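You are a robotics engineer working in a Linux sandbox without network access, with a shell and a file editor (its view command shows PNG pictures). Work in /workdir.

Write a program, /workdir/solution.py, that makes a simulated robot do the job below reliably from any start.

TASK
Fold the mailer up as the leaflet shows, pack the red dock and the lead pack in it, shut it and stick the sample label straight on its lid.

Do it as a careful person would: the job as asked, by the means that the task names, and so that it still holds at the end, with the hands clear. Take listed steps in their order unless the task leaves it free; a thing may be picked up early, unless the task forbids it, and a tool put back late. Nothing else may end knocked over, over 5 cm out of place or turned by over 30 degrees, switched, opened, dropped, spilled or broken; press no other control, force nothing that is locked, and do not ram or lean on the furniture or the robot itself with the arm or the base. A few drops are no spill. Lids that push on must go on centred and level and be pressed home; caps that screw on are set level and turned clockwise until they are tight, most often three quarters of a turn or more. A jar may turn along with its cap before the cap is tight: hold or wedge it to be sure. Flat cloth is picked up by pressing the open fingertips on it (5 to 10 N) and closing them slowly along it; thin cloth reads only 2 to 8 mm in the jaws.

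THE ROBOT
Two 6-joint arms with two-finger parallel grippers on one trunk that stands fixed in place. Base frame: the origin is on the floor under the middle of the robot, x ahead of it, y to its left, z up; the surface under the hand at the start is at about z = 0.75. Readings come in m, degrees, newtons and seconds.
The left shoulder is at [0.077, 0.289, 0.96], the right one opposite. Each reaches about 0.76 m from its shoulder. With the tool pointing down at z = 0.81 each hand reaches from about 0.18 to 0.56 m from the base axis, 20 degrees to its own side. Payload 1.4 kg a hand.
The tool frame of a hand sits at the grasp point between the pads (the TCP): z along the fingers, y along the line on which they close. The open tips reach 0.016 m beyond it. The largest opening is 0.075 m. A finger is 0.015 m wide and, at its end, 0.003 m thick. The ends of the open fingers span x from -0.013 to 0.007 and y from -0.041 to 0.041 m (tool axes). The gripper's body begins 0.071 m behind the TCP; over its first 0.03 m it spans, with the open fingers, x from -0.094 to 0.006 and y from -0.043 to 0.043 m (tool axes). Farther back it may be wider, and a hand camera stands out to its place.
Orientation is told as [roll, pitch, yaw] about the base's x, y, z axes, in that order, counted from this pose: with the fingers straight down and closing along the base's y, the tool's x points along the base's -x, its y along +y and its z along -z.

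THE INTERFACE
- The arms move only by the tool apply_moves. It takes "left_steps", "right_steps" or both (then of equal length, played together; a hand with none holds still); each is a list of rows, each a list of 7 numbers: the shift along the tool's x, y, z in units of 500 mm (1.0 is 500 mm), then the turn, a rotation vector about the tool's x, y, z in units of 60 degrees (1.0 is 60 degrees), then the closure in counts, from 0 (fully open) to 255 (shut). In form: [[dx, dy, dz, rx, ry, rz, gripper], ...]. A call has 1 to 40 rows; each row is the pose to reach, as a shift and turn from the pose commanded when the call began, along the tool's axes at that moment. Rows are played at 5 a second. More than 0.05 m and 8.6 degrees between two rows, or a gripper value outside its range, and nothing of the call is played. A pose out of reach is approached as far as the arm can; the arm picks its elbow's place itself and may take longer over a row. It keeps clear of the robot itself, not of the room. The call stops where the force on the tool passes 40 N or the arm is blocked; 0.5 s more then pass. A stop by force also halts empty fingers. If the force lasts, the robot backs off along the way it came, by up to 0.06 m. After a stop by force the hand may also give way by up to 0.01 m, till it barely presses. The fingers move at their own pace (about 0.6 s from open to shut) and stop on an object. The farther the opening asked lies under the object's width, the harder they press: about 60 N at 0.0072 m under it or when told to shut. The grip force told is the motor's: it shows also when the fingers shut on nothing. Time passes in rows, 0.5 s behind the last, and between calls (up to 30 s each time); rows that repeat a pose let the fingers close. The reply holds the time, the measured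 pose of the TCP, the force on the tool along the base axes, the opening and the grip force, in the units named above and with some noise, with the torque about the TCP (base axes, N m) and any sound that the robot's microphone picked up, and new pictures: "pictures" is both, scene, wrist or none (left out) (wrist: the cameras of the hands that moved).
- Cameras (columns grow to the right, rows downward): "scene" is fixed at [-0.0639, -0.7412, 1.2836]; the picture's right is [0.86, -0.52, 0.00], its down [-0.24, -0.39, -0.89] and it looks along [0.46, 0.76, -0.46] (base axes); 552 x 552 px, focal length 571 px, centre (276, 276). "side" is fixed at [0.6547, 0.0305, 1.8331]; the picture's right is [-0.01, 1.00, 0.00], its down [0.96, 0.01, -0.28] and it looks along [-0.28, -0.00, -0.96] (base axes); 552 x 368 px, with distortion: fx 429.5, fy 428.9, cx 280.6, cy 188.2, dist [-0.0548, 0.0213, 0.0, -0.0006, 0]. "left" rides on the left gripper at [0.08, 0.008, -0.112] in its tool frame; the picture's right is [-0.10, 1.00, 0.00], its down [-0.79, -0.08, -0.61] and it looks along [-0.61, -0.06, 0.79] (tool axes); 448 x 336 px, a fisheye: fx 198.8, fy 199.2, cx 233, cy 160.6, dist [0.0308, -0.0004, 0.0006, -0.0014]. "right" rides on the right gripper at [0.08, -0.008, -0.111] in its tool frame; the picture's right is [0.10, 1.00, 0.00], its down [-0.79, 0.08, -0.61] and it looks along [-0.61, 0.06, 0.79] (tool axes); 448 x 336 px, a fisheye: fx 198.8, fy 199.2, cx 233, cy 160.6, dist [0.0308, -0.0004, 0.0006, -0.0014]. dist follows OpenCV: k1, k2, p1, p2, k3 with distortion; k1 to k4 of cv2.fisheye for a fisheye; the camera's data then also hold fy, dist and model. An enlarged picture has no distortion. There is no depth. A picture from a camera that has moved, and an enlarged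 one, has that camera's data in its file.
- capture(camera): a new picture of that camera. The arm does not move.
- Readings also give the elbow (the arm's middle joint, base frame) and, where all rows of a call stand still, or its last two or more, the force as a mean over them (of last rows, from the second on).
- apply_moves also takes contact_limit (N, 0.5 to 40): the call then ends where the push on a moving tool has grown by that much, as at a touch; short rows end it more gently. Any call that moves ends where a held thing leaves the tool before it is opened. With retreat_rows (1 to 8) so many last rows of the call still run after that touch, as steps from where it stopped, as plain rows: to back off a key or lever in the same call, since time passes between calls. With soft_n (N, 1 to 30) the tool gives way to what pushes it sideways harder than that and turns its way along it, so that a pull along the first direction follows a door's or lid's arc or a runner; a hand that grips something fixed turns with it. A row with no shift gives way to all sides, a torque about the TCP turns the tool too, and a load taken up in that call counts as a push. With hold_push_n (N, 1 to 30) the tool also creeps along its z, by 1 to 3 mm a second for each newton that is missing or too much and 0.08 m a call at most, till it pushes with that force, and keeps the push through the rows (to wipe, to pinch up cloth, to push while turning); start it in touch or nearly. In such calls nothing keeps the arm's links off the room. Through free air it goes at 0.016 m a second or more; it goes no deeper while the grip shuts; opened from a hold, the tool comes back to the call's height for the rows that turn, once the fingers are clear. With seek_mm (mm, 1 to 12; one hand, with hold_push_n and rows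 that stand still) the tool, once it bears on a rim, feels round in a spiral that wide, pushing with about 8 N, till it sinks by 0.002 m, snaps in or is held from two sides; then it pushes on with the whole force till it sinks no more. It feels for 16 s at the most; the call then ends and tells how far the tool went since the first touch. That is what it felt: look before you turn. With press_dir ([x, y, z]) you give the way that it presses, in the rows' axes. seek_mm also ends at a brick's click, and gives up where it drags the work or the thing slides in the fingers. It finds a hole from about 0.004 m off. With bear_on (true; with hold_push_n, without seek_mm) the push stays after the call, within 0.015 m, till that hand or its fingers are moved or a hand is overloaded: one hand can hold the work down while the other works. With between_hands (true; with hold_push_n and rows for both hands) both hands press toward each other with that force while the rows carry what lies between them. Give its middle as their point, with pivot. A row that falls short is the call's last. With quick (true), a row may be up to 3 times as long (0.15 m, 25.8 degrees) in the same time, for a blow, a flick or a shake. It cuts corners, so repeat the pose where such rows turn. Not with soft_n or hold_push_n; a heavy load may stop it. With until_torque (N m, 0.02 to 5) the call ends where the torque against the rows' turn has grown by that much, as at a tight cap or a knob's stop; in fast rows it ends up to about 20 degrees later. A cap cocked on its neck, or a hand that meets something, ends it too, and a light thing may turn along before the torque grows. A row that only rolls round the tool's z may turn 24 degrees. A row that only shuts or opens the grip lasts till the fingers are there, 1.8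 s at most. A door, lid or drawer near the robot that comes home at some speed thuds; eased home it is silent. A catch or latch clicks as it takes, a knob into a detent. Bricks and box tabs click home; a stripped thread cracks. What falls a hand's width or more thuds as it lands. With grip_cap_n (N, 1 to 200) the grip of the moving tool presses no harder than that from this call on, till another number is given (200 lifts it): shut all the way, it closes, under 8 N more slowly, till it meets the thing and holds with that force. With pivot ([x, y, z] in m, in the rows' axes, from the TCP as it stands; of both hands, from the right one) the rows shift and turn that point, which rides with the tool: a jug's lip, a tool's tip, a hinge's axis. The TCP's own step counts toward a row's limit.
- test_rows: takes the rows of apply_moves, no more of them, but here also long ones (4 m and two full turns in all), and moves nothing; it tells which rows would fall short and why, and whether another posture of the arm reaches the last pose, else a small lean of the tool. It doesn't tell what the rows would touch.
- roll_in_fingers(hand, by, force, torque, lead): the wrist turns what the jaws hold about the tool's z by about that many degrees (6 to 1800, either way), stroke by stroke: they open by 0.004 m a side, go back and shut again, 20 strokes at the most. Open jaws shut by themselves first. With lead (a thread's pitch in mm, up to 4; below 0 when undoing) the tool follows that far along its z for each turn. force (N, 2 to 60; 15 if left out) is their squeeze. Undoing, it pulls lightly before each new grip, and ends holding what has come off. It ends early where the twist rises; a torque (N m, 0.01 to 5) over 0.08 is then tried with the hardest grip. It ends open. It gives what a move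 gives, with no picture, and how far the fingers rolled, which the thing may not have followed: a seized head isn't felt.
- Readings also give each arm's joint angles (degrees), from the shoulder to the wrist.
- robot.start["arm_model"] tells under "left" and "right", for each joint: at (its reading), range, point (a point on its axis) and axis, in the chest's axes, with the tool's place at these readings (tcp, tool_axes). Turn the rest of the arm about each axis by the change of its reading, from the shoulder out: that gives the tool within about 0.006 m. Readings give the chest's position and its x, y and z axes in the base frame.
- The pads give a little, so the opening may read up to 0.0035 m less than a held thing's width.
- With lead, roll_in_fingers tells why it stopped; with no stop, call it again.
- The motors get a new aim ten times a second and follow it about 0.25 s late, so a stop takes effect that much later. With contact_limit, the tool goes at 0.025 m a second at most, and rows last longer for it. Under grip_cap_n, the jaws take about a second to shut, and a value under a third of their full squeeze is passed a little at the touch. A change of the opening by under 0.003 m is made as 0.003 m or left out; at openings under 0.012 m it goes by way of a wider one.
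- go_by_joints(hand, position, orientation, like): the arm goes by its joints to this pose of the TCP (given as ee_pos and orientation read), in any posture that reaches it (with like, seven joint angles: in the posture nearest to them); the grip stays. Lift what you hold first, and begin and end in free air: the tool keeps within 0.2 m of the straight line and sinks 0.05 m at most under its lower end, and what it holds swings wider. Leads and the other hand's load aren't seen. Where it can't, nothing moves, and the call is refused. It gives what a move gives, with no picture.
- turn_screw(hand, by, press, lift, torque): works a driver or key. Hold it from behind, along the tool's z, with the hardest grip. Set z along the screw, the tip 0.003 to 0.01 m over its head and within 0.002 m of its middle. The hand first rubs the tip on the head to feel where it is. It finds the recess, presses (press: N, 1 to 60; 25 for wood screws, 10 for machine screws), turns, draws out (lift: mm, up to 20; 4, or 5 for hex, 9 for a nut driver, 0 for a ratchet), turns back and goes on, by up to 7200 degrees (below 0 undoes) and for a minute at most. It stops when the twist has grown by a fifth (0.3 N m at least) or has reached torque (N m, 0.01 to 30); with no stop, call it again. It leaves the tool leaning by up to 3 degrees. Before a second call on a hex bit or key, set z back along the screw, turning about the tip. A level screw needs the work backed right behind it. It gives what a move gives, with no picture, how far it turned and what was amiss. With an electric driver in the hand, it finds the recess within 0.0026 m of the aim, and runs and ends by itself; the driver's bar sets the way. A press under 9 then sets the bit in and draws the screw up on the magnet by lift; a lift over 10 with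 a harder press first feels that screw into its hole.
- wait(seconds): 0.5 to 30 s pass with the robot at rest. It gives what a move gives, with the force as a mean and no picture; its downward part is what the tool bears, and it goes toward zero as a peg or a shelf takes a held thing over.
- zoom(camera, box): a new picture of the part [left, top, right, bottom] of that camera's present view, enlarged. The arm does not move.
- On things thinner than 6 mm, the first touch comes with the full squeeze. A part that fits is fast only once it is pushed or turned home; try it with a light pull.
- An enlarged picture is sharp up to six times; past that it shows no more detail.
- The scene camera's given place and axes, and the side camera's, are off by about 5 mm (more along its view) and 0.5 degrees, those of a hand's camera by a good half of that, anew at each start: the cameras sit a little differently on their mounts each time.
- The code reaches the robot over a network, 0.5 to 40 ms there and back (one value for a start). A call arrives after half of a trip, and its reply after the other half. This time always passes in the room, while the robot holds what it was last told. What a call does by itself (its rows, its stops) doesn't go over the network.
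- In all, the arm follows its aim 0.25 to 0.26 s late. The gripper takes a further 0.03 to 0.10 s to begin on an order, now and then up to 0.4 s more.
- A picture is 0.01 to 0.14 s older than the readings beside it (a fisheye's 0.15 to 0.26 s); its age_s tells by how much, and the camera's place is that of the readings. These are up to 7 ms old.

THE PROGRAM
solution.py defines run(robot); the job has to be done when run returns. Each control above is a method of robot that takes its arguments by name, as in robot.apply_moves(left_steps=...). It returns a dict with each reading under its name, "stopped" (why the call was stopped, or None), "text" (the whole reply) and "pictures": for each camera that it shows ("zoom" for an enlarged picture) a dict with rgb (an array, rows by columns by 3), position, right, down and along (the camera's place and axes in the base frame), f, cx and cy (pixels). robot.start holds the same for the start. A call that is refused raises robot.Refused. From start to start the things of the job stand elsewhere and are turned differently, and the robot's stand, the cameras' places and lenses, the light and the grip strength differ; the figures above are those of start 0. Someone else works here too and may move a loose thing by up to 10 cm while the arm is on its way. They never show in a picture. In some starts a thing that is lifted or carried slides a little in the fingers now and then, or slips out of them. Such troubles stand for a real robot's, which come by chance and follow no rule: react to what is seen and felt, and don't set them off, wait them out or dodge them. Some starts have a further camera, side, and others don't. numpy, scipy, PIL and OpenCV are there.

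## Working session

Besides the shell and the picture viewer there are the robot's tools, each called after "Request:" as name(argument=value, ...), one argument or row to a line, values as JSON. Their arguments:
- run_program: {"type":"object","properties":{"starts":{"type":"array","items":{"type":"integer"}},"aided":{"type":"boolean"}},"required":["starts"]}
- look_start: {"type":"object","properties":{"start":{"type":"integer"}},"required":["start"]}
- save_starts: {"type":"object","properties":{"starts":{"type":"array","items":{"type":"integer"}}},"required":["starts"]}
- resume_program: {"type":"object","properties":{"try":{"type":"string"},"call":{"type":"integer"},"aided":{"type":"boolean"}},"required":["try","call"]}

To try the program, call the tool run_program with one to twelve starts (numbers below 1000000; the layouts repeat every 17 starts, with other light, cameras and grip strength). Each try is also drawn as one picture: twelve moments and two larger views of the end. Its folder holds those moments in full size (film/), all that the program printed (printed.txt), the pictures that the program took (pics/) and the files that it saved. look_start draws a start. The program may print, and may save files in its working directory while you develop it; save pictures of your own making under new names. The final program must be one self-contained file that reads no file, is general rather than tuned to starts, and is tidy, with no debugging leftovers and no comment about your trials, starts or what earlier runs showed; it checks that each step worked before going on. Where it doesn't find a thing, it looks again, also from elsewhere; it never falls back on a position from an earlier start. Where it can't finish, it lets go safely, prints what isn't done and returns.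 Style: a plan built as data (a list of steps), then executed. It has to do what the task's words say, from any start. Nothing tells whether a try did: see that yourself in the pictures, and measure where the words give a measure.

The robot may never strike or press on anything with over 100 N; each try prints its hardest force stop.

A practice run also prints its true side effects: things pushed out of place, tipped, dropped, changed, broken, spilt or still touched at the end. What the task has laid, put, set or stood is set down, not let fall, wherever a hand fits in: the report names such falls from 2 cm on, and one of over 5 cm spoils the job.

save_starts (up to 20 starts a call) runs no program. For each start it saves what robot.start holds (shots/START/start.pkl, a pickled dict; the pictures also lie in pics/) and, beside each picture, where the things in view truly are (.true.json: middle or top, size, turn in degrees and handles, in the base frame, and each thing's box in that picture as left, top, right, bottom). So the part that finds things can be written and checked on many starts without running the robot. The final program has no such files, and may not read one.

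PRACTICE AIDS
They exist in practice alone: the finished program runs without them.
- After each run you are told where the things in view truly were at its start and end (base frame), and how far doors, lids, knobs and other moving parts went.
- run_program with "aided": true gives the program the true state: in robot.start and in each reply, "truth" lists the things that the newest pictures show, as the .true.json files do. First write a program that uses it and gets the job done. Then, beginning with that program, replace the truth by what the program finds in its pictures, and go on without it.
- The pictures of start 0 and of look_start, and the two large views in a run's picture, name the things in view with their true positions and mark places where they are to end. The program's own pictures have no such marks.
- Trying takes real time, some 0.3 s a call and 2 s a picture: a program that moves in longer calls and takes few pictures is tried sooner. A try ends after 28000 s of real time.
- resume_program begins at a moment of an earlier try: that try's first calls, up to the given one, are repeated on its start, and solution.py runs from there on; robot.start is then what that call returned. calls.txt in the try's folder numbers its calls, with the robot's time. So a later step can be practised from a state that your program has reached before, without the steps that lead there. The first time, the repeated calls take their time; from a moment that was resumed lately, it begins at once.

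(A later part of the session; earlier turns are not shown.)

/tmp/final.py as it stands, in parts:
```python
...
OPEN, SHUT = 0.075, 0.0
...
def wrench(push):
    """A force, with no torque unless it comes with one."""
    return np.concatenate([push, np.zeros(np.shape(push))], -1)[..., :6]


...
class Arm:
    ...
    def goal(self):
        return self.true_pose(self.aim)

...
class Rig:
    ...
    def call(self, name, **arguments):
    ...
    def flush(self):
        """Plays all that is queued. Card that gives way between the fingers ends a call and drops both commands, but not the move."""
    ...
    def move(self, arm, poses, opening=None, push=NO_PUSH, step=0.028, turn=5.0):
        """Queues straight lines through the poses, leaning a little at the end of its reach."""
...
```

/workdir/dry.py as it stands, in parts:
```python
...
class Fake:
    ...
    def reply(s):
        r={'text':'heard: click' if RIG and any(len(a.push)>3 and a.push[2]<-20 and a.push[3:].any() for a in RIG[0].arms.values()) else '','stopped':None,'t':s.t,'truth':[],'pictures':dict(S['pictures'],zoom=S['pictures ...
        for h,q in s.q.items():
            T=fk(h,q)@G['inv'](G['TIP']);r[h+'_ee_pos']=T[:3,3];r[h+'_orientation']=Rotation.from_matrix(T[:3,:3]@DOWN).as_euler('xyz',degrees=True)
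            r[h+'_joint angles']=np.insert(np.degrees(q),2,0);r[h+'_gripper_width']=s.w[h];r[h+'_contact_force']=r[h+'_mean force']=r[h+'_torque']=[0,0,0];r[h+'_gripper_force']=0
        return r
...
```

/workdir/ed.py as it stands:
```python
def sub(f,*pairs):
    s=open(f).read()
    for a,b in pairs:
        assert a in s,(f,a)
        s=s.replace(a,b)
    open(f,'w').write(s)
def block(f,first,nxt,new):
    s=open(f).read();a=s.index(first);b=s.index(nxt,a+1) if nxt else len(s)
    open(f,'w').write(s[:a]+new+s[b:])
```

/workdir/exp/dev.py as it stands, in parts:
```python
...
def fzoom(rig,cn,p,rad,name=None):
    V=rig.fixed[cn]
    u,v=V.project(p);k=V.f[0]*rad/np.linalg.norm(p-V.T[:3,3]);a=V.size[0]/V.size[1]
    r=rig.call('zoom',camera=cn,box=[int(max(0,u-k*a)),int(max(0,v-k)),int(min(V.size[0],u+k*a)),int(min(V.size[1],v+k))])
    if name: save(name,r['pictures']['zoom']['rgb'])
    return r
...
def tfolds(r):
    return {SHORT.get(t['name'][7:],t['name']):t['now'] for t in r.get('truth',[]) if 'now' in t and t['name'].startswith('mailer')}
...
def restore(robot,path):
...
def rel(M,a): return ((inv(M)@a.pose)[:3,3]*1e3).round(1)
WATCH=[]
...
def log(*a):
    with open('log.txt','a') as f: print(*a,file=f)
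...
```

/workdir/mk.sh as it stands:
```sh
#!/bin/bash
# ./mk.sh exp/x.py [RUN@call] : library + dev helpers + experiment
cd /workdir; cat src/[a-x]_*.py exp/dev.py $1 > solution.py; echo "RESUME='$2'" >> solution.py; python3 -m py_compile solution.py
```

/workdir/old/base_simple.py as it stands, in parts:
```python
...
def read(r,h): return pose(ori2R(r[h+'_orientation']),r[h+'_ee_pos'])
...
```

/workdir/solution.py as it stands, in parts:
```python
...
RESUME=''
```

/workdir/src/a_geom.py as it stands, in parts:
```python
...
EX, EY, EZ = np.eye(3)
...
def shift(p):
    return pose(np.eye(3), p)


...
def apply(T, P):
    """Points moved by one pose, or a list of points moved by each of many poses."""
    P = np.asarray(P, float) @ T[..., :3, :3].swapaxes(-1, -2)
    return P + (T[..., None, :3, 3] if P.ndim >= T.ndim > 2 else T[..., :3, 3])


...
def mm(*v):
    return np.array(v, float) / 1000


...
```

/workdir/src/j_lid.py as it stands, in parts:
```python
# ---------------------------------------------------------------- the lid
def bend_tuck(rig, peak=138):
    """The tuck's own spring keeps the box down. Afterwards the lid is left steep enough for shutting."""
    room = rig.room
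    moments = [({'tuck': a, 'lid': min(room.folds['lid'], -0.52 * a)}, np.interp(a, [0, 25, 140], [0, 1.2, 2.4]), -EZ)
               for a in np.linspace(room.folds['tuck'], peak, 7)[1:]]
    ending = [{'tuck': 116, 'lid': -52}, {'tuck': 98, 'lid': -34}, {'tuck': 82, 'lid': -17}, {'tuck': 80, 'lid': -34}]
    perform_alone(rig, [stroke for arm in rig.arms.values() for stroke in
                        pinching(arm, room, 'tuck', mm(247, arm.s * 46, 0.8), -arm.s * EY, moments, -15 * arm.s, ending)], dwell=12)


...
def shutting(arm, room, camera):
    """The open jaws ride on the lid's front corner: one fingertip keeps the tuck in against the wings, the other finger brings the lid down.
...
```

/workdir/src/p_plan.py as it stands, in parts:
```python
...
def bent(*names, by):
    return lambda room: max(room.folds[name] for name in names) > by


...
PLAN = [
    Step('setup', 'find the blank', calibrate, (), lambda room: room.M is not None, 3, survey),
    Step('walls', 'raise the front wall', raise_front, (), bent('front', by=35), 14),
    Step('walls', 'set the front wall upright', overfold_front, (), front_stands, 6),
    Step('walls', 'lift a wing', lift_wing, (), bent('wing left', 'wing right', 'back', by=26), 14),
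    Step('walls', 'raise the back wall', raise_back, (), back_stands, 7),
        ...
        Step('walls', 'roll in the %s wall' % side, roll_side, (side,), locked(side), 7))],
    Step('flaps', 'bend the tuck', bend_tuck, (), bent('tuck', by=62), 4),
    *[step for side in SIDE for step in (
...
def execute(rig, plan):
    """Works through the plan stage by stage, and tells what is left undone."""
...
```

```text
truly, at the start (base frame, m): mailer middle [0.344, 0.068, 0.751], turned -74.0 degrees; red dock middle [0.565, -0.26, 0.778], turned 112.0 degrees; mailer inside top [0.347, 0.069, 0.752], turned -74.0 degrees; lead pack middle [0.477, -0.291, 0.764], turned 106.0 degrees; sample label middle [0.384, 0.352, 0.825], turned -101.0 degrees; mailer left outer wall middle [0.312, 0.177, 0.751], turned to -0.0 degrees (shut 90.0, open 0.0); mailer left front ear middle [0.238, 0.143, 0.751], turned to -0.0 degrees (shut 90.0, open 0.0); mailer left wall top middle [0.303, 0.21, 0.751], turned to -0.0 degrees (shut 90.0, open 0.0); mailer right inner wall middle [0.393, -0.106, 0.751], turned to -0.0 degrees (shut 90.0, open 0.0); mailer left inner wall middle [0.294, 0.242, 0.751], turned to -0.0 degrees (shut 90.0, open 0.0); mailer left back ear middle [0.394, 0.187, 0.751], turned to 0.0 degrees (shut 90.0, open 0.0); mailer front wall middle [0.264, 0.045, 0.751], turned to 0.0 degrees (shut 90.0, open 0.0); mailer right wall top middle [0.384, -0.073, 0.751], turned to -0.0 degrees (shut 90.0, open 0.0); mailer back wall middle [0.423, 0.091, 0.751], turned to -0.0 degrees (shut 90.0, open 0.0); mailer right front ear middle [0.293, -0.051, 0.751], turned to -0.0 degrees (shut 90.0, open 0.0); mailer right outer wall middle [0.375, -0.041, 0.751], turned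 to -0.0 degrees (shut 90.0, open 0.0)
truly, at the end (base frame, m): mailer middle [0.41, 0.018, 0.751], turned -93.0 degrees; red dock middle [0.416, 0.044, 0.776], turned 88.0 degrees; mailer inside top [0.414, 0.018, 0.752], turned -93.0 degrees; lead pack middle [0.41, -0.006, 0.762], turned 87.0 degrees; sample label middle [0.408, -0.001, 0.815], turned -92.0 degrees; label feeder middle [0.426, 0.344, 0.787], turned -101.0 degrees; mailer left wall top middle [0.414, 0.097, 0.815], turned to 94.9 degrees (shut 90.0, open 0.0); mailer left front ear middle [0.385, 0.098, 0.782], turned to 89.5 degrees (shut 90.0, open 0.0); mailer left outer wall middle [0.414, 0.099, 0.783], turned to 89.6 degrees (shut 90.0, open 0.0); mailer left inner wall middle [0.414, 0.094, 0.783], turned to 84.4 degrees (shut 90.0, open 0.0); mailer left lid wing middle [0.414, 0.087, 0.79], turned to 98.8 degrees (shut 90.0, open 0.0); mailer right wall top middle [0.406, -0.06, 0.815], turned to 91.5 degrees (shut 90.0, open 0.0); mailer left back ear middle [0.442, 0.096, 0.781], turned to 89.5 degrees (shut 90.0, open 0.0); mailer right front ear middle [0.377, -0.059, 0.782], turned to 89.5 degrees (shut 90.0, open 0.0); mailer right outer wall middle [0.406, -0.062, 0.783], turned to 89.6 degrees (shut 90.0, open 0.0); mailer right lid wing middle [0.407, -0.054, 0.789], turned to 90.4 degrees (shut 90.0, open 0.0)
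truly, parts that move: mailer left outer wall turns from 90 (shut) to 0 (open) degrees: -0 at the start, -0 to 90.5 on the way, 89.6 at the end; mailer left front ear turns from 90 (shut) to 0 (open) degrees: -0 at the start, -25.9 to 157.5 on the way, 89.5 at the end; mailer left wall top turns from 90 (shut) to 0 (open) degrees: -0 at the start, -0.3 to 96.2 on the way, 94.9 at the end; mailer right inner wall turns from 90 (shut) to 0 (open) degrees: -0 at the start, -0 to 139 on the way, 87.8 at the end; mailer left inner wall turns from 90 (shut) to 0 (open) degrees: -0 at the start, -0.3 to 130.2 on the way, 84.4 at the end; mailer left back ear turns from 90 (shut) to 0 (open) degrees: 0 at the start, -27.7 to 154 on the way, 89.5 at the end; mailer front wall turns from 90 (shut) to 0 (open) degrees: 0 at the start, 0 to 148.6 on the way, 89.4 at the end; mailer right wall top turns from 90 (shut) to 0 (open) degrees: -0 at the start, -0 to 92.1 on the way, 91.5 at the end
While trying to raise the front wall: the right hand lost its way.
While trying to raise the front wall: the right hand lost its way.
While trying to set the front wall upright: a move fell short: stopped in row 1 (right hand): the force on the tool passed its limit at 56 N (the readings are from after the stop); the commanded pose is now the measured one.
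While trying to set the front wall upright: a move fell short: stopped in row 1 (right hand): the force on the tool passed its limit at 50 N (the readings are from after the stop); the commanded pose is now the measured one.
While trying to set the front wall upright: a move fell short: stopped in row 1 (right hand): the force on the tool passed its limit at 47 N (the readings are from after the stop); the commanded pose is now the measured one.
While trying to set the front wall upright: a move fell short: stopped in row 21 (right hand): the force on the tool passed its limit at 40 N (the readings are from after the stop); the commanded pose is now the measured one.
While trying to lift a wing: the right hand lost its way.
While trying to stick the label on: a move fell short: stopped in row 9 (left hand): the force on the tool passed its limit at 43 N (the readings are from after the stop); the commanded pose is now the measured one.

start 102: the program ran to its end; ended at 1370 s after 785 calls; force stops 0; side effects: none; picture: runs/098_start102/film.png
truly, at the start (base frame, m): mailer middle [0.377, 0.041, 0.751], turned -106.0 degrees; red dock middle [0.244, -0.265, 0.778], turned -106.0 degrees; mailer inside top [0.381, 0.04, 0.752], turned -106.0 degrees; lead pack middle [0.332, -0.296, 0.764], turned -112.0 degrees; sample label middle [0.466, 0.32, 0.825], turned -70.0 degrees; mailer left front ear middle [0.326, 0.161, 0.751], turned to -0.0 degrees (shut 90.0, open 0.0); mailer right inner wall middle [0.327, -0.133, 0.751], turned to -0.0 degrees (shut 90.0, open 0.0); mailer right wall top middle [0.336, -0.1, 0.751], turned to -0.0 degrees (shut 90.0, open 0.0); mailer front wall middle [0.297, 0.064, 0.751], turned to 0.0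 degrees (shut 90.0, open 0.0); mailer right outer wall middle [0.346, -0.067, 0.751], turned to -0.0 degrees (shut 90.0, open 0.0); mailer left outer wall middle [0.407, 0.15, 0.751], turned to -0.0 degrees (shut 90.0, open 0.0); mailer right front ear middle [0.271, -0.033, 0.751], turned to -0.0 degrees (shut 90.0, open 0.0); mailer left wall top middle [0.417, 0.183, 0.751], turned to -0.0 degrees (shut 90.0, open 0.0); sample tray middle [0.286, -0.28, 0.756], turned -109.0 degrees; mailer left inner wall middle [0.426, 0.215, 0.751], turned to -0.0 degrees (shut 90.0, open 0.0); mailer right back ear middle [0.427, -0.078, 0.751], turned to 0.0 degrees (shut 90.0, open 0.0)
truly, at the end (base frame, m): mailer middle [0.396, -0.048, 0.751], turned -99.0 degrees; red dock middle [0.415, -0.024, 0.776], turned -99.0 degrees; mailer inside top [0.4, -0.049, 0.752], turned -99.0 degrees; lead pack middle [0.402, -0.077, 0.762], turned -98.0 degrees; sample label middle [0.399, -0.068, 0.815], turned -98.0 degrees; sample tray middle [0.286, -0.28, 0.756], turned -109.0 degrees; mailer right wall top middle [0.385, -0.126, 0.815], turned to 91.5 degrees (shut 90.0, open 0.0); mailer right front ear middle [0.356, -0.122, 0.782], turned to 89.5 degrees (shut 90.0, open 0.0); mailer right outer wall middle [0.384, -0.128, 0.783], turned to 89.6 degrees (shut 90.0, open 0.0); mailer right inner wall middle [0.385, -0.123, 0.784], turned to 87.8 degrees (shut 90.0, open 0.0); mailer right lid wing middle [0.386, -0.118, 0.789], turned to 95.5 degrees (shut 90.0, open 0.0); label feeder middle [0.506, 0.335, 0.787], turned -69.0 degrees; mailer right back ear middle [0.413, -0.13, 0.781], turned to 89.5 degrees (shut 90.0, open 0.0); mailer left wall top middle [0.408,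 0.03, 0.815], turned to 94.9 degrees (shut 90.0, open 0.0); mailer left front ear middle [0.38, 0.034, 0.782], turned to 89.5 degrees (shut 90.0, open 0.0); mailer lid middle [0.397, -0.048, 0.813], turned to 91.2 degrees (shut 90.0, open 0.0)
truly, parts that move: mailer left front ear turns from 90 (shut) to 0 (open) degrees: -0 at the start, -12.4 to 148.7 on the way, 89.5 at the end; mailer right inner wall turns from 90 (shut) to 0 (open) degrees: -0 at the start, -0 to 139.7 on the way, 87.8 at the end; mailer right wall top turns from 90 (shut) to 0 (open) degrees: -0 at the start, -0 to 91.8 on the way, 91.5 at the end; mailer front wall turns from 90 (shut) to 0 (open) degrees: 0 at the start, 0 to 144.2 on the way, 89.4 at the end; mailer right outer wall turns from 90 (shut) to 0 (open) degrees: -0 at the start, -0 to 90.4 on the way, 89.6 at the end; mailer left outer wall turns from 90 (shut) to 0 (open) degrees: -0 at the start, -0 to 90.6 on the way, 89.6 at the end; mailer right front ear turns from 90 (shut) to 0 (open) degrees: -0 at the start, -12.4 to 151.9 on the way, 89.5 at the end; mailer left wall top turns from 90 (shut) to 0 (open) degrees: -0 at the start, -1.7 to 96.2 on the way, 94.9 at the end
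While trying to raise the front wall: the left hand lost its way.

start 103: the program ran to its end; ended at 1291 s after 711 calls; force stops 1, the hardest at 40 N; side effects: none; picture: runs/098_start103/film.png
truly, at the start (base frame, m): mailer middle [0.475, 0.033, 0.751], turned -146.0 degrees; red dock middle [0.434, -0.323, 0.778], turned 87.0 degrees; mailer inside top [0.477, 0.03, 0.752], turned -146.0 degrees; lead pack middle [0.342, -0.313, 0.764], turned 81.0 degrees; sample label middle [0.56, 0.38, 0.825], turned -138.0 degrees; mailer right inner wall middle [0.324, -0.067, 0.751], turned to -0.0 degrees (shut 90.0, open 0.0); mailer right wall top middle [0.352, -0.049, 0.751], turned to -0.0 degrees (shut 90.0, open 0.0); mailer right outer wall middle [0.381, -0.03, 0.751], turned to -0.0 degrees (shut 90.0, open 0.0); mailer right back ear middle [0.436, -0.09, 0.751], turned to 0.0 degrees (shut 90.0, open 0.0); mailer right lid wing middle [0.487, -0.158, 0.751], turned to 0.0 degrees (shut 90.0, open 0.0); mailer right front ear middle [0.346, 0.045, 0.751], turned to -0.0 degrees (shut 90.0, open 0.0); sample tray middle [0.39, -0.318, 0.756], turned 84.0 degrees; mailer back wall middle [0.521, -0.036, 0.751], turned to -0.0 degrees (shut 90.0, open 0.0); mailer lid middle [0.566, -0.104, 0.751], turned to -0.0 degrees (shut 90.0, open 0.0); mailer front wall middle [0.429, 0.102, 0.751], turned to 0.0 degrees (shut 90.0, open 0.0); dustpan middle [0.181, 0.803, 0.88], turned -12.0 degrees
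truly, at the end (base frame, m): mailer middle [0.402, 0.027, 0.751], turned -121.0 degrees; red dock middle [0.417, 0.047, 0.776], turned 56.0 degrees; mailer inside top [0.406, 0.025, 0.752], turned -121.0 degrees; lead pack middle [0.396, 0.004, 0.762], turned 59.0 degrees; sample label middle [0.396, 0.004, 0.815], turned -121.0 degrees; sample tray middle [0.39, -0.318, 0.756], turned 84.0 degrees; mailer right wall top middle [0.361, -0.04, 0.815], turned to 90.6 degrees (shut 90.0, open 0.0); mailer left front ear middle [0.419, 0.11, 0.782], turned to 89.5 degrees (shut 90.0, open 0.0); mailer left wall top middle [0.444, 0.095, 0.815], turned to 94.7 degrees (shut 90.0, open 0.0); mailer right back ear middle [0.385, -0.054, 0.781], turned to 89.5 degrees (shut 90.0, open 0.0); mailer right outer wall middle [0.36, -0.042, 0.783], turned to 89.6 degrees (shut 90.0, open 0.0); mailer right inner wall middle [0.363, -0.037, 0.784], turned to 88.8 degrees (shut 90.0, open 0.0); mailer right lid wing middle [0.366, -0.032, 0.79], turned to 95.6 degrees (shut 90.0, open 0.0); mailer front wall middle [0.359, 0.054, 0.783], turned to 89.4 degrees (shut 90.0, open 0.0); mailer tuck flap middle [0.36, 0.053, 0.783], turned to 88.6 degrees (shut 90.0, open 0.0); mailer right front ear middle [0.337, -0.024, 0.782], turned to 89.5 degrees (shut 90.0, open 0.0)
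truly, parts that move: mailer right inner wall turns from 90 (shut) to 0 (open) degrees: -0 at the start, -0 to 139.8 on the way, 88.8 at the end; mailer right wall top turns from 90 (shut) to 0 (open) degrees: -0 at the start, -0.7 to 90.9 on the way, 90.6 at the end; mailer right outer wall turns from 90 (shut) to 0 (open) degrees: -0 at the start, -0.2 to 90.4 on the way, 89.6 at the end; mailer right back ear turns from 90 (shut) to 0 (open) degrees: 0 at the start, -39.8 to 150.4 on the way, 89.5 at the end; mailer right lid wing turns from 90 (shut) to 0 (open) degrees: 0 at the start, 0 to 164.5 on the way, 95.6 at the end; mailer right front ear turns from 90 (shut) to 0 (open) degrees: -0 at the start, -18.3 to 150.4 on the way, 89.5 at the end; mailer back wall turns from 90 (shut) to 0 (open) degrees: -0 at the start, -0 to 153 on the way, 91 at the end; mailer lid turns from 90 (shut) to 0 (open) degrees: -0 at the start, -98.5 to 91.5 on the way, 91 at the end
While trying to raise the front wall: the left hand lost its way.
While trying to raise the front wall: the left hand lost its way.
While trying to kink the left flap: the left hand lost its way.
While trying to roll in the right wall: a move fell short: stopped in row 8 (right hand): the force on the tool passed its limit at 40 N (the readings are from after the stop); the commanded pose is now the measured one.

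start 104: the program ran to its end; ended at 1346 s after 781 calls; force stops 0; side effects: none; picture: runs/098_start104/film.png
truly, at the start (base frame, m): mailer middle [0.443, -0.197, 0.751], turned -73.0 degrees; red dock middle [0.367, -0.479, 0.778], turned 34.0 degrees; mailer inside top [0.447, -0.195, 0.752], turned -73.0 degrees; lead pack middle [0.319, -0.4, 0.764], turned 28.0 degrees; sample label middle [0.545, 0.189, 0.825], turned -109.0 degrees; mailer left inner wall middle [0.391, -0.023, 0.751], turned to -0.0 degrees (shut 90.0, open 0.0); mailer left front ear middle [0.336, -0.124, 0.751], turned to -0.0 degrees (shut 90.0, open 0.0); mailer left wall top middle [0.401, -0.056, 0.751], turned to -0.0 degrees (shut 90.0, open 0.0); mailer left outer wall middle [0.411, -0.088, 0.751], turned to -0.0 degrees (shut 90.0, open 0.0); sample tray middle [0.344, -0.441, 0.756], turned 31.0 degrees; mailer right front ear middle [0.395, -0.317, 0.751], turned to -0.0 degrees (shut 90.0, open 0.0); mailer front wall middle [0.364, -0.221, 0.751], turned to 0.0 degrees (shut 90.0, open 0.0); mailer left back ear middle [0.492, -0.077, 0.751], turned to 0.0 degrees (shut 90.0, open 0.0); mailer right wall top middle [0.486, -0.338, 0.751], turned to -0.0 degrees (shut 90.0, open 0.0); mailer right outer wall middle [0.476, -0.305, 0.751], turned to -0.0 degrees (shut 90.0, open 0.0); mailer right inner wall middle [0.496, -0.37, 0.751], turned to -0.0 degrees (shut 90.0, open 0.0)
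truly, at the end (base frame, m): mailer middle [0.421, 0.009, 0.751], turned -86.0 degrees; red dock middle [0.426, 0.037, 0.776], turned 98.0 degrees; mailer inside top [0.425, 0.009, 0.752], turned -86.0 degrees; lead pack middle [0.425, -0.016, 0.762], turned 94.0 degrees; sample label middle [0.425, -0.011, 0.815], turned -85.0 degrees; sample tray middle [0.344, -0.44, 0.756], turned 31.0 degrees; mailer left wall top middle [0.416, 0.088, 0.815], turned to 95.2 degrees (shut 90.0, open 0.0); mailer left front ear middle [0.387, 0.085, 0.782], turned to 89.5 degrees (shut 90.0, open 0.0); mailer left outer wall middle [0.416, 0.09, 0.783], turned to 89.6 degrees (shut 90.0, open 0.0); mailer right wall top middle [0.427, -0.069, 0.815], turned to 90.7 degrees (shut 90.0, open 0.0); mailer left inner wall middle [0.416, 0.085, 0.783], turned to 84.2 degrees (shut 90.0, open 0.0); mailer left lid wing middle [0.416, 0.078, 0.79], turned to 97.0 degrees (shut 90.0, open 0.0); mailer right front ear middle [0.398, -0.071, 0.782], turned to 89.5 degrees (shut 90.0, open 0.0); mailer left back ear middle [0.444, 0.089, 0.781], turned to 89.5 degrees (shut 90.0, open 0.0); mailer right outer wall middle [0.427, -0.072, 0.783], turned to 89.6 degrees (shut 90.0, open 0.0); mailer right lid wing middle [0.426, -0.061, 0.79], turned to 94.7 degrees (shut 90.0, open 0.0)
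truly, parts that move: mailer left inner wall turns from 90 (shut) to 0 (open) degrees: -0 at the start, -0 to 132.4 on the way, 84.2 at the end; mailer left front ear turns from 90 (shut) to 0 (open) degrees: -0 at the start, -6.7 to 147.6 on the way, 89.5 at the end; mailer left wall top turns from 90 (shut) to 0 (open) degrees: -0 at the start, -1.6 to 96.7 on the way, 95.2 at the end; mailer left outer wall turns from 90 (shut) to 0 (open) degrees: -0 at the start, -0 to 91.9 on the way, 89.6 at the end; mailer right front ear turns from 90 (shut) to 0 (open) degrees: -0 at the start, -6.7 to 152 on the way, 89.5 at the end; mailer front wall turns from 90 (shut) to 0 (open) degrees: 0 at the start, 0 to 141.3 on the way, 89.4 at the end; mailer left back ear turns from 90 (shut) to 0 (open) degrees: 0 at the start, -37.7 to 152.4 on the way, 89.5 at the end; mailer right wall top turns from 90 (shut) to 0 (open) degrees: -0 at the start, -1.7 to 91.1 on the way, 90.7 at the end
While trying to kink the left flap: the left hand lost its way.
While trying to kink the left flap: the left hand lost its way.
While trying to kink the right flap: the right hand lost its way.
```

```bash
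cd /workdir; for s in 92 94; do echo "=== $s"; sed -n '/## stand the lid up/,/## stick/p' runs/098_start$s/log.txt | sed 's/  */ /g' | cut -c1-150 | grep -v "^ [0-9] @.*w [01] " | head -34; done; for s in 92 93 94 96 97 98 99 100 102 103 104; do echo -n "$s: "; sed -n '/## stand the lid up/,/## stick/p' runs/098_start$s/log.txt | grep "^==" | grep -o "lid=[-0-9(?)]*\|tuck=[-0-9(?)]*\|W[LR]=[0-9(?)]*" | tr '\n' ' '; echo; done
```

```text
=== 92
## stand the lid up
 plan right 0 0.14 [ 1.8 -0.5 0.2 2.1 -0. 0.3] 0.0 [0. 0. 0.]
 near 0.64 [ 4.3 -1.6 1.3] [ 0.1 -0.2 0.1]
== @552 t963 q0.68/1 back=90 BEL=90 BER=90 front=90 FEL=90 FER=90 IL=90(84) IR=90 lid=10 OL=90 OR=90 TL=90(95) TR=90 tuck=83 WL=93(96) WR=100(97) M 39
## shut the lid
 plan left 0.05 [1.1 0.1]
 near 0.66 [-0.5 -2.8 1.4] [ 0.6 -0. -0.7]
 3 @557 [ 3. -1. -4.] [] 10/104/-99 [10, 108] 90/91/96/97 w 52 52
 4 @559 [ 5. -1. 2.] [0. 0.] 15/114/-99 [10, 114] 90/90/96/97 w 36 36
 5 @561 [ 2. -0. -2.] [0.5 0.3] 25/114/-99 [24, 114] 90/90/96/97 w 36 38
 6 @563 [ 5. -0. -0.] [ 0.9 -0.8] 42/114/-99 [38, 114] 90/90/96/97 w 36 38
 7 @565 [ 2. 1. -0.] [ 2. -1.8] 54/114/-99 [50, 114] 90/90/96/97 w 37 38
 8 @567 [-0. 1. -2.] [ 3. -2.8] 59/114/-99 [57, 114] 90/90/96/97 w 37 39
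 9 @569 [-0. -2. 4.] [ 3.8 -3.9] 69/106/-99 [62, 114] 90/91/96/96 w 40 40
 10 @571 [-8. -2. -0.] [] 66/106/-99 [67, 107] 90/91/96/96 w 40 40
 11 @573 [-2. -2. 3.] [] 80/99/-99 [75, 101] 90/91/96/96 w 75 75
 12 @575 [-0. -2. 2.] [] 87/93/-99 [83, 95] 89/91/96/96 w 75 75
 13 @577 [ 0. -2. -0.] [] 91/88/-99 [90, 90] 89/91/96/96 w 75 75
 14 @579 [ 0. -3. 1.] [] 92/88/-99 [90, 90] 89/91/96/96 w 75 75
== @586 t1006 q0.77/1 back=90 BEL=90 BER=90 front=90 FEL=90 FER=90 IL=90(84) IR=90 lid=81(92?) OL=90 OR=90 TL=90(95) TR=90 tuck=90 WL=90(96) WR=90(96)
 find dock 3.8
## shut the lid
 plan left 0.0 [0. 0.]
 near 0.65 [-3.2 -0.7 -1. ] [ 0.5 0.3 -0.5]
 3 @594 [ 1. -1. 1.] [] 63/106/-99 [38, 108] 90/90/96/96 w 51 52
 4 @596 [ 2. -2. 1.] [0. 0.] 63/106/-99 [38, 114] 90/90/96/96 w 38 38
 5 @598 [ 5. -3. 6.] [0.2 0. ] 63/106/-99 [50, 114] 90/90/96/96 w 38 38
 6 @600 [ 1. -2. 1.] [0.4 1.1] 63/106/-99 [57, 114] 90/90/96/96 w 38 39
 7 @602 [ 0. -1. -2.] [0.3 1.4] 64/106/-99 [62, 114] 90/90/96/96 w 38 40
 8 @604 [-4. 1. 2.] [] 68/104/-99 [67, 107] 90/90/96/96 w 41 40
 9 @606 [ 1. -1. 4.] [] 79/99/-99 [75, 101] 90/90/96/96 w 75 75
 10 @608 [ 4. -2. 3.] [] 87/93/-99 [83, 95] 90/90/96/96 w 75 75
 11 @610 [ 5. -2. 3.] [] 91/88/-99 [90, 90] 89/90/96/96 w 75 75
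 12 @612 [ 5. -2. 4.] [] 92/88/-99 [90, 90] 89/90/96/96 w 75 75
=== 94
## stand the lid up
 plan right 0 0.16 [ 1.9 -0.1 -0. 1.8 0.5 0.9] 0.0 [-0. 0.3 -0.4]
 near 0.7 [ 1.2 -0.5 1.9] [ 0.5 -0.5 0.3]
== @591 t1032 q0.74/1 back=90 BEL=90 BER=90 front=90 FEL=90 FER=90 IL=90(84) IR=90 lid=9 OL=90 OR=90 TL=90(95) TR=90 tuck=79 WL=96 WR=96 M 369 2 1
## shut the lid
 plan left 0.09 [1.8 0.1]
 near 0.75 [ 0.2 -1.9 1.5] [ 0.1 -0.4 -0.3]
 3 @596 [ 1. -1. -4.] [] 8/105/-99 [9, 108] 90/90/98/95 w 52 52
 4 @598 [ 3. -1. -0.] [0. 0.] 11/114/-99 [9, 114] 90/90/98/95 w 36 36
 5 @600 [ 1. -1. -1.] [ 0.4 -0.2] 26/113/-99 [24, 114] 90/90/98/95 w 39 38
 6 @602 [ 3. -0. 0.] [ 0.5 -0.4] 43/114/-99 [38, 114] 90/90/98/95 w 38 38
 7 @604 [6. 1. 1.] [ 1. -0.7] 55/114/-99 [50, 114] 90/90/98/95 w 38 38
 8 @606 [-0. 1. 0.] [ 2.4 -1.6] 62/114/-99 [57, 114] 90/90/98/95 w 38 39
 9 @608 [-2. 3. -2.] [ 2.2 -1.3] 66/114/-99 [62, 114] 90/90/98/95 w 38 40
 10 @610 [-7. -1. -1.] [] 67/106/-99 [67, 107] 90/91/98/95 w 38 40
 11 @612 [-3. -1. 1.] [] 78/100/-99 [75, 101] 90/91/98/95 w 75 75
 12 @614 [-3. -2. -0.] [] 86/94/-99 [83, 95] 89/91/98/95 w 75 75
 13 @616 [-2. -2. -1.] [] 91/88/-99 [90, 90] 89/91/98/95 w 75 75
 14 @618 [-2. -3. 0.] [] 92/88/-99 [90, 90] 89/91/98/95 w 75 75
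== @625 t1076 q0.83/1 back=90 BEL=90 BER=90 front=90 FEL=90 FER=90 IL=90(84) IR=90 lid=82(92?) OL=90 OR=90 TL=90(95) TR=90 tuck=90 WL=90(98) WR=90(95)
 find dock 3.8
## shut the lid
 plan right 0.0 [0. 0.]
 near 0.65 [ 0. 0. -2.7] [-0.7 0.4 0.7]
 3 @633 [-0. 2. -0.] [] 67/105/-99 [38, 108] 90/90/98/95 w 51 52
 4 @635 [ 1. 2. -1.] [0. 0.] 67/105/-99 [38, 114] 90/90/98/95 w 38 38
 5 @637 [5. 4. 7.] [ 0.3 -0.5] 67/105/-99 [50, 114] 90/90/98/95 w 38 38
 6 @639 [2. 3. 3.] [0.4 1. ] 68/104/-99 [57, 114] 90/90/98/95 w 38 39
 7 @641 [-0. 2. -2.] [0.5 1.5] 69/104/-99 [62, 114] 90/90/98/95 w 38 40
 8 @643 [-3. -2. 2.] [] 69/104/-99 [67, 107] 90/90/98/95 w 41 40
 9 @645 [-1. 1. 5.] [] 80/98/-99 [75, 101] 90/90/98/95 w 75 75
 10 @647 [0. 1. 5.] [] 87/93/-99 [83, 95] 90/90/98/95 w 75 75
 11 @649 [1. 2. 4.] [] 92/88/-99 [90, 90] 90/90/98/95 w 75 75
 12 @651 [1. 2. 5.] [] 92/88/-99 [90, 90] 90/90/98/95 w 75 75
92: lid=10 tuck=83 WL=93(96) WR=100(97) lid=81(92?) tuck=90 WL=90(96) WR=90(96) lid=81(92?) tuck=90 WL=90(96) WR=90(96) lid=81(92?) tuck=90 WL=90(96) WR=90(96) 
93: lid=8 tuck=83 WL=96 WR=96 lid=80(92?) tuck=90 WL=90(97) WR=90(95) lid=81(92?) tuck=90 WL=90(97) WR=90(95) lid=81(92?) tuck=90 WL=90(97) WR=90(95) 
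94: lid=9 tuck=79 WL=96 WR=96 lid=82(92?) tuck=90 WL=90(98) WR=90(95) lid=92 tuck=90 WL=90(98) WR=90(95) 
96: lid=10 tuck=75(78?) WL=97 WR=98 lid=83(92?) tuck=90 WL=90(98) WR=90(97) lid=92 tuck=90 WL=90(98) WR=90(97) 
97: lid=9 tuck=82 WL=99 WR=93 lid=81(92?) tuck=90 WL=90(100) WR=90(93) lid=81(92?) tuck=90 WL=90(100) WR=90(93) lid=81(92?) tuck=90 WL=90(100) WR=90(93) 
98: lid=9 tuck=79 WL=97 WR=92 lid=82(92?) tuck=90 WL=90(98) WR=90 lid=92 tuck=90 WL=90(98) WR=90 
99: lid=7 tuck=84 WL=92 WR=95 lid=81 tuck=90(99) WL=90 WR=90(96) lid=81 tuck=90(98) WL=90 WR=90(96) lid=90 tuck=90 WL=90 WR=90(96) 
100: lid=9 tuck=88 WL=96(99) WR=94(90) lid=80(92?) tuck=88 WL=97 WR=97(90) lid=93 tuck=90 WL=90(99) WR=90 
102: lid=9 tuck=80 WL=96 WR=98 lid=81(91?) tuck=90 WL=90(97) WR=90(96) lid=82(92?) tuck=90 WL=90(97) WR=90(96) lid=91 tuck=90 WL=90(97) WR=90(96) 
103: lid=10 tuck=86 WL=98 WR=98 lid=91 tuck=90 WL=90(97) WR=90(96) 
104: lid=9 tuck=82 WL=96 WR=99(95) lid=81(92?) tuck=90 WL=90(97) WR=90(95) lid=81(92?) tuck=90 WL=90(97) WR=90(95) lid=91 tuck=90 WL=90(97) WR=90(95) 
```

```bash
cd /workdir && sed -n '619,626p;652,660p' runs/098_start94/calls.txt | cut -c1-200; cat lids.py; python3 lids.py 089 | cut -c1-200; git log --oneline 2>/dev/null | head -3; grep -n "def shutting" -A32 old/final_088.py | tail -16
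```

```text
619 1055.6 s zoom
620 1068.1 s wait
621 1074.5 s apply_moves
622 1074.5 s capture
623 1074.6 s capture
624 1074.7 s zoom
625 1076.2 s wait
626 1078.6 s apply_moves
652 1100.9 s zoom
653 1113.4 s wait
654 1120.0 s apply_moves
655 1120.1 s capture
656 1120.1 s capture
657 1120.2 s zoom
658 1121.8 s wait
659 1124.2 s apply_moves
660 1124.2 s capture
import sys,glob,re
for d in sorted(sum((glob.glob('runs/%s*'%p) for p in sys.argv[1:]),[])):
    try: t=open(d+'/log.txt').read()
    except: continue
    parts=t.split('## ')
    for i,p in enumerate(parts):
        if p.startswith('shut the lid'):
            prev=re.findall(r' M (\S+ \S+ \S+)',parts[i-1]);after=re.findall(r' M (\S+ \S+ \S+)',p)
            near=re.search(r'near (\S+) (\[.*?\])',p);hand=re.search(r'plan (\w)',p)
            print(d[5:].replace('start',''),hand and hand[1],near and [round(float(x)) for x in near[2][1:-1].split()],' '.join(re.findall(r'\] (-?\d+/-?\d+) \[',p)),'|',prev[-1:],after[-1:])
            if '-1' not in sys.argv: break
089_75 l [2, -2, 0] 9/111 21/114 29/114 44/114 56/114 63/114 55/107 69/84 83/76 86/68 87/59 | ['381 68 -2'] ['389 67 -3']
089_77 r [0, 0, 1] 10/109 25/114 27/114 47/114 56/114 63/113 63/107 70/105 84/96 91/88 91/88 | ['378 -9 0'] ['373 -9 -4']
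089_78 l [3, 1, 3] 7/109 14/122 27/116 41/117 47/125 59/120 60/107 71/104 86/94 92/90 92/90 | ['383 41 -17'] ['374 42 -12']
089_79 r [-1, -1, 2] 8/110 21/114 28/114 45/114 55/114 63/114 63/107 68/105 84/95 91/88 91/88 | ['364 -4 0'] ['356 -5 -4']
089_81 r [0, 0, 0] 10/113 25/113 31/112 44/110 56/113 61/110 65/106 74/102 85/94 91/88 91/88 | ['379 -4 -2'] ['385 -1 1']
089_82 l [1, -2, 0] 10/114 22/112 31/109 46/105 57/104 68/98 68/86 76/85 84/76 87/58 88/54 | ['399 139 -11'] ['409 139 -11']
089_83 r [-2, 0, 2] 10/114 23/114 28/114 48/114 54/114 62/111 64/107 72/103 84/95 91/89 91/88 | ['341 -82 3'] ['347 -76 3']
089_85 l [-3, 2, 0] 10/113 16/114 28/114 46/114 62/114 63/112 63/107 71/104 83/96 91/88 91/88 | ['389 -44 11'] ['395 -41 10']
089_86 r [0, -1, 4] 9/114 27/112 39/107 51/101 58/100 66/91 73/86 79/83 85/73 87/64 87/57 | ['416 29 -29'] ['431 18 -23']
089_87 r [2, 0, 1] 9/111 23/114 31/114 46/114 55/114 64/113 65/106 73/103 85/95 91/88 91/88 | ['399 -4 1'] ['395 -8 -4']
089_89 r [-3, 0, 1] 10/114 24/114 28/114 45/114 54/114 60/112 66/106 73/103 85/95 91/88 91/88 | ['369 72 -20'] ['376 68 -19']
2190-    work = [astride(lid, 116, first, 0.055, ways=[EX, EZ])]
2191-    work += [astride(a, t, lean, ways=[EX, EZ]) for a, t, lean in [(lid + 3, 116, first)] + SHUTTING if a > lid + 2]
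2192-    work += [on_lid(64, 175, 18, 0.058, 1, step=0.003), on_lid(72, 178, 14, OPEN, 1.5, step=0.004), on_lid(82, 182, 14, OPEN, 2)]
2193-    work += [on_lid(90, 186, 14, OPEN, push, step=0.004) for push in (5, 12)]
2194-    parts = ([astride(lid, tuck - 12, first, 0.055, back=back, folds={}) for back in (0.04, 0.008)], [], work,
2195-             [on_lid(90, 186, 14, OPEN, 0), dict(on_lid(90, 186, 14, OPEN, 0, back=0.12, step=0.016), folds={'lid': 45, 'tuck': 88})])
2196-    stroke = Stroke(arm, room.M, parts, ([-12 * arm.s * EX], ()), ('lid', 'tuck', 'front'), [mm(0, 8, 0)], 0.06)
2197-    stroke.x[0] = 1.6
2198-    return stroke
2199-
2200-
2201-def shut_lid(rig):
2202-    perform_alone(rig, [shutting(arm, rig.room, camera) for arm in rig.arms.values() for camera in (EY, -EY)], dwell=12)
2203-
2204-
2205-# ---------------------------------------------------------------- packing
```

```bash
cd /workdir && for d in runs/089_start* runs/083_start*; do echo -n "${d: -2}: "; sed -n '/## stand the lid up/,$p' $d/log.txt | grep "^==" | grep -o "lid=[-0-9]*\|tuck=[-0-9(?)]*" | awk 'NR<=2 || /lid/' | tr '\n' ' '; echo; done; cat > exp/s2.py <<'E'
def main(robot):
    rig=restore(robot,RESUME)[0];TMAX[0]=1800
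    arm=[a for a in rig.arms.values() if a.at_work][0]
    def show(t):
        r=rig.call('zoom',camera='scene',box=[100,100,400,400]) if 0 else fzoom(rig,'scene',apply(rig.room.M,mm(0,0,60)),0.1)
        f=tfolds(r);log(t,rel(rig.room.M,arm),{k:f.get(k) for k in('lid','tuck','front','back')},'click' in rig.reply['text'])
    show('start');G=arm.goal.copy()
    for push in (8,4,2,0):
        rig.move(arm,G,OPEN,wrench(-push*EZ));rig.flush();show(push)
    for dz in (1,2,3,5,8,12,18,26):
        rig.move(arm,shift(mm(0,0,dz))@G,OPEN);rig.flush();show(dz)
    print(open('log.txt').read().replace('  ',' ').replace("'",'')[:1500])
E
./mk.sh exp/s2.py 098_start92@581; sed -n '579,583p' runs/098_start92/calls.txt
```

```text
75: lid=9 tuck=82 lid=54 lid=54 lid=54 
77: lid=9 tuck=82 lid=91 lid=91 lid=92 
78: lid=9 tuck=88 lid=91 lid=90 lid=90 
79: lid=8 tuck=82 lid=90 lid=90 lid=90 
80: 
81: lid=10 tuck=81(84?) lid=91 lid=92 lid=92 
82: lid=9 tuck=84 lid=54 lid=80 lid=92 lid=91 lid=91 
83: lid=10 tuck=85 lid=81 lid=92 lid=91 lid=80 lid=92 
85: lid=9 tuck=86 lid=91 lid=91 lid=91 
86: lid=9 tuck=80 lid=55 lid=55 lid=55 
87: lid=-45 tuck=82 lid=9 lid=90 lid=81 lid=90 lid=91 
89: lid=9 tuck=83 lid=90 lid=90 lid=90 
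58: lid=9 tuck=82 lid=90 lid=90 lid=90 
59: lid=9 tuck=81 lid=91 lid=81 lid=91 
60: lid=8 tuck=84 lid=81 lid=91 lid=90 lid=90 
61: lid=8 tuck=84 lid=80 lid=91 lid=90 lid=90 
62: lid=9 tuck=83 lid=81 lid=93 lid=84 lid=93 
64: lid=8 tuck=84 lid=91 lid=91 lid=91 
66: 
68: lid=9 tuck=83 lid=81 lid=91 lid=90 lid=90 
69: lid=10 tuck=87 lid=90 lid=90 lid=81 lid=90 
71: lid=9 tuck=82 lid=90 lid=90 lid=81 lid=90 
73: lid=10 tuck=85 lid=80 lid=91 lid=80 lid=92 
74: 
579 986.0 s apply_moves
580 986.0 s zoom
581 998.5 s wait
582 1004.7 s apply_moves
583 1004.7 s capture
```

```bash
cd /workdir && grep -B1 -A12 "## bend the tuck" runs/098_start92/log.txt | sed 's/  */ /g' | cut -c1-170; grep -n "wing\|WING\|tuck" src/d_blank.py | head
```

```text
== @412 t712 q0.70/1 back=90 BEL=90 BER=90 front=90 FEL=90 FER=90 IL=90 IR=90 lid=-55 OL=90 OR=90 TL=90 TR=90 WL=41 M 400 107 0
## bend the tuck
 plan right 0.55 [-0.5]
 near 0.38 [-2. 0.2 2.3] [ 0.3 -0.1 0. ]
 feel [-1.5 -0. -5. ]
 6 @418 [3. 3. 7.] [0.] 28/-63 [23, -55] 90/90/41/1 w 1 0
 7 @419 [4. 3. 5.] [-0.8] 51/-63 [46, -55] 90/90/41/1 w 1 0
 8 @420 [2. 3. 6.] [-1.3] 77/-65 [69, -55] 90/90/41/1 w 1 0
 9 @421 [-0. 1. 2.] [-2.] 99/-60 [92, -55] 90/90/41/1 w 1 0
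 10 @422 [-2. 1. -3.] [-2.1] 118/-54 [115, -60] 90/90/41/1 w 1 0
 11 @423 [-2. 1. -2.] [-1.8] 142/-64 [138, -72] 90/90/41/-2 w 1 0
== @430 t758 q0.69/1 back=90 BEL=90 BER=90 front=90 FEL=90 FER=90 IL=90 IR=90 lid=-48 OL=90 OR=90 TL=90 TR=90 tuck=85 WL=42 M 390 108 0
## crease the left wing
 plan left 0 0.24 [-1.4] 0.0 [ 0.2 -0.2 0. 0.2 -0.2]
4:FLOOR_X, FLOOR_Y, EAR_Y, WING_Y = 51.0, 80.9, 78.4, 72.7
16:    wing = [(117.3, WING_Y), (118.5, 82), (121.7, 90.4), (127, 99.3), (136.3, 109.5), (147, 119),
17:            (159.3, 128.1), (189.7, 128.1), (209.7, WING_Y)]
22:        'lid': ('back', (LID_X, 0), -EY, both_halves([(LID_X, WING_Y), (TUCK_X, WING_Y)])),
23:        'tuck': ('lid', (TUCK_X, 0), -EY, both_halves([(TUCK_X, 68.4), (251, 68.4), (259.3, 66.7), (267, 61.2), (271.3, 54), (273, 46)])),
30:        cut['wing ' + name] = side('lid', WING_Y, wing)
```

```bash
cd /workdir && PYTHONPATH=. python3 - <<'E'
from ed import *
sub('src/j_lid.py',("def bend_tuck(rig, peak=138):","def bend_tuck(rig, peak=112):"),
("""\"\"\"The tuck's own spring keeps the box down. Afterwards the lid is left steep enough for shutting.\"\"\"""","""\"\"\"The tuck is left well short of square: its spring against the front wall is what keeps the lid shut.\"\"\""""),
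("[{'tuck': 116, 'lid': -52}, {'tuck': 98, 'lid': -34}, {'tuck': 82, 'lid': -17}, {'tuck': 80, 'lid': -34}]","[{'tuck': 96, 'lid': -52}, {'tuck': 82, 'lid': -34}, {'tuck': 68, 'lid': -17}, {'tuck': 66, 'lid': -34}]"),
("ending)], dwell=12)","ending)], dwell=8)"))
sub('src/p_plan.py',("bent('tuck', by=62)","bent('tuck', by=50)"))
E
cat > exp/s3.py <<'E'
def main(robot):
    rig=restore(robot,RESUME)[0];TMAX[0]=1800
    WATCH[:]=[]
    execute(rig,[s for s in PLAN if s.stage in('flaps','placing','packing','placing anew','lid')])
    import re
    print('\n'.join(re.sub(r'back=.*lid','lid',l).replace('  ',' ')[:110] for l in open('log.txt').read().splitlines() if l[:2] in('##','==','TR')))
E
./mk.sh exp/s3.py 098_start92@412; sed -n '412p' runs/098_start92/calls.txt
```

```text
412 711.7 s wait
```

Request:
resume_program(
  try="098_start92",
  call=412,
  aided=true,
)

```text
start 92: the program ran to its end; ended at 1037 s after 184 calls; force stops 0; side effects: none; picture: runs/099_start92/film.png
truly, at the start (base frame, m): mailer middle [0.453, 0.157, 0.751], turned -102.0 degrees; red dock middle [0.5, -0.262, 0.778], turned 32.0 degrees; mailer inside top [0.457, 0.157, 0.752], turned -102.0 degrees; lead pack middle [0.455, -0.181, 0.764], turned 26.0 degrees; sample label middle [0.46, 0.447, 0.825], turned -57.0 degrees; mailer right inner wall middle [0.417, -0.02, 0.751], turned to -0.0 degrees (shut 90.0, open 0.0); mailer front wall middle [0.372, 0.174, 0.751], turned to 0.0 degrees (shut 90.0, open 0.0); mailer left front ear middle [0.394, 0.272, 0.751], turned to -0.0 degrees (shut 90.0, open 0.0); mailer right wall top middle [0.423, 0.013, 0.751], turned to -0.0 degrees (shut 90.0, open 0.0); mailer right front ear middle [0.353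, 0.075, 0.751], turned to -0.0 degrees (shut 90.0, open 0.0); mailer right outer wall middle [0.43, 0.047, 0.751], turned to -0.0 degrees (shut 90.0, open 0.0); mailer left outer wall middle [0.476, 0.268, 0.751], turned to -0.0 degrees (shut 90.0, open 0.0); sample tray middle [0.478, -0.223, 0.756], turned 29.0 degrees; mailer left wall top middle [0.483, 0.302, 0.751], turned to -0.0 degrees (shut 90.0, open 0.0); mailer left inner wall middle [0.489, 0.335, 0.751], turned to -0.0 degrees (shut 90.0, open 0.0); mailer right back ear middle [0.512, 0.042, 0.751], turned to 0.0 degrees (shut 90.0, open 0.0)
truly, at the end (base frame, m): mailer middle [0.427, 0.11, 0.751], turned -90.0 degrees; red dock middle [0.432, 0.137, 0.776], turned 94.0 degrees; mailer inside top [0.431, 0.11, 0.752], turned -90.0 degrees; lead pack middle [0.43, 0.085, 0.762], turned 93.0 degrees; sample label middle [0.46, 0.447, 0.825], turned -57.0 degrees; mailer right wall top middle [0.427, 0.031, 0.815], turned to 91.1 degrees (shut 90.0, open 0.0); mailer lid middle [0.427, 0.11, 0.813], turned to 91.5 degrees (shut 90.0, open 0.0); mailer right outer wall middle [0.427, 0.029, 0.783], turned to 89.6 degrees (shut 90.0, open 0.0); mailer right inner wall middle [0.427, 0.034, 0.784], turned to 88.3 degrees (shut 90.0, open 0.0); mailer right lid wing middle [0.428, 0.041, 0.789], turned to 97.2 degrees (shut 90.0, open 0.0); mailer right back ear middle [0.456, 0.031, 0.781], turned to 89.5 degrees (shut 90.0, open 0.0); mailer left wall top middle [0.427, 0.189, 0.815], turned to 94.9 degrees (shut 90.0, open 0.0); mailer back wall middle [0.478, 0.11, 0.783], turned to 90.9 degrees (shut 90.0, open 0.0); mailer left lid wing middle [0.428, 0.179, 0.789], turned to 98.5 degrees (shut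 90.0, open 0.0); mailer tuck flap middle [0.378, 0.11, 0.782], turned to 88.1 degrees (shut 90.0, open 0.0); mailer front wall middle [0.376, 0.11, 0.783], turned to 89.4 degrees (shut 90.0, open 0.0)
truly, parts that move: mailer right inner wall turns from 90 (shut) to 0 (open) degrees: -0 at the start, -0 to 141.7 on the way, 88.3 at the end; mailer front wall turns from 90 (shut) to 0 (open) degrees: 0 at the start, 0 to 140.6 on the way, 89.4 at the end; mailer left front ear turns from 90 (shut) to 0 (open) degrees: -0 at the start, -5.4 to 147.6 on the way, 89.5 at the end; mailer right wall top turns from 90 (shut) to 0 (open) degrees: -0 at the start, -0 to 91.6 on the way, 91.1 at the end; mailer right front ear turns from 90 (shut) to 0 (open) degrees: -0 at the start, -5.4 to 149.5 on the way, 89.5 at the end; mailer right outer wall turns from 90 (shut) to 0 (open) degrees: -0 at the start, -0 to 90.4 on the way, 89.6 at the end; mailer left outer wall turns from 90 (shut) to 0 (open) degrees: -0 at the start, -0 to 95.8 on the way, 89.6 at the end; mailer left wall top turns from 90 (shut) to 0 (open) degrees: -0 at the start, -0.1 to 96.3 on the way, 94.9 at the end
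## bend the tuck
== @432 t753 q0.68/1 lid=-45(-48?) OL=90 OR=90 TL=90 TR=90 tuck=64(110?) WL=43 M 400 109 0
## crease the left wing
== @450 t783 q0.74/1 lid=-52(-47?) OL=90 OR=90 TL=90 TR=90 tuck=63 WL=99 M 401 109 0
## bend the right wing
== @465 t812 q0.73/1 lid=-52 OL=90 OR=90 TL=90 TR=90 tuck=63 WL=99 WR=48 M 399 109 0
## crease the right wing
== @484 t843 q0.79/1 lid=-60(-78?) OL=90 OR=90 TL=90 TR=90 tuck=65 WL=98 WR=75 M 401 108 0
## crease the right wing
== @499 t872 q0.78/1 lid=-60 OL=90 OR=90 TL=90 TR=90 tuck=64 WL=99 WR=102(98) M 399 109 0
## place the mailer for packing
== @504 t876 q0.77/1 lid=-60 OL=90 OR=90 TL=90 TR=90 tuck=65 WL=99 WR=102(98) M 399 109 0
## pack the pack
== @523 t905 q0.76/1 lid=-60 OL=90 OR=90 TL=90 TR=90 tuck=64 WL=99 WR=102(98) M 399 109 0
## pack the dock
== @546 t938 q0.78/1 lid=-59 OL=90 OR=90 TL=90 TR=90 tuck=64 WL=99 WR=101(98) M 401 108 0
## place the mailer for the label
== @554 t960 q0.72/1 lid=-59 OL=90 OR=90 TL=90 TR=90 tuck=64 WL=99 WR=101(98) M 400 108 0
## stand the lid up
== @571 t989 q0.67/1 lid=10(8?) OL=90 OR=90 TL=90(95) TR=90 tuck=60(64?) WL=95(99) WR=99 M 403 107 -1
## shut the lid
== @593 t1034 q0.78/1 lid=92 OL=90 OR=90 TL=90(95) TR=90 tuck=90 WL=90(98) WR=90(97) M 421 112 0
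```

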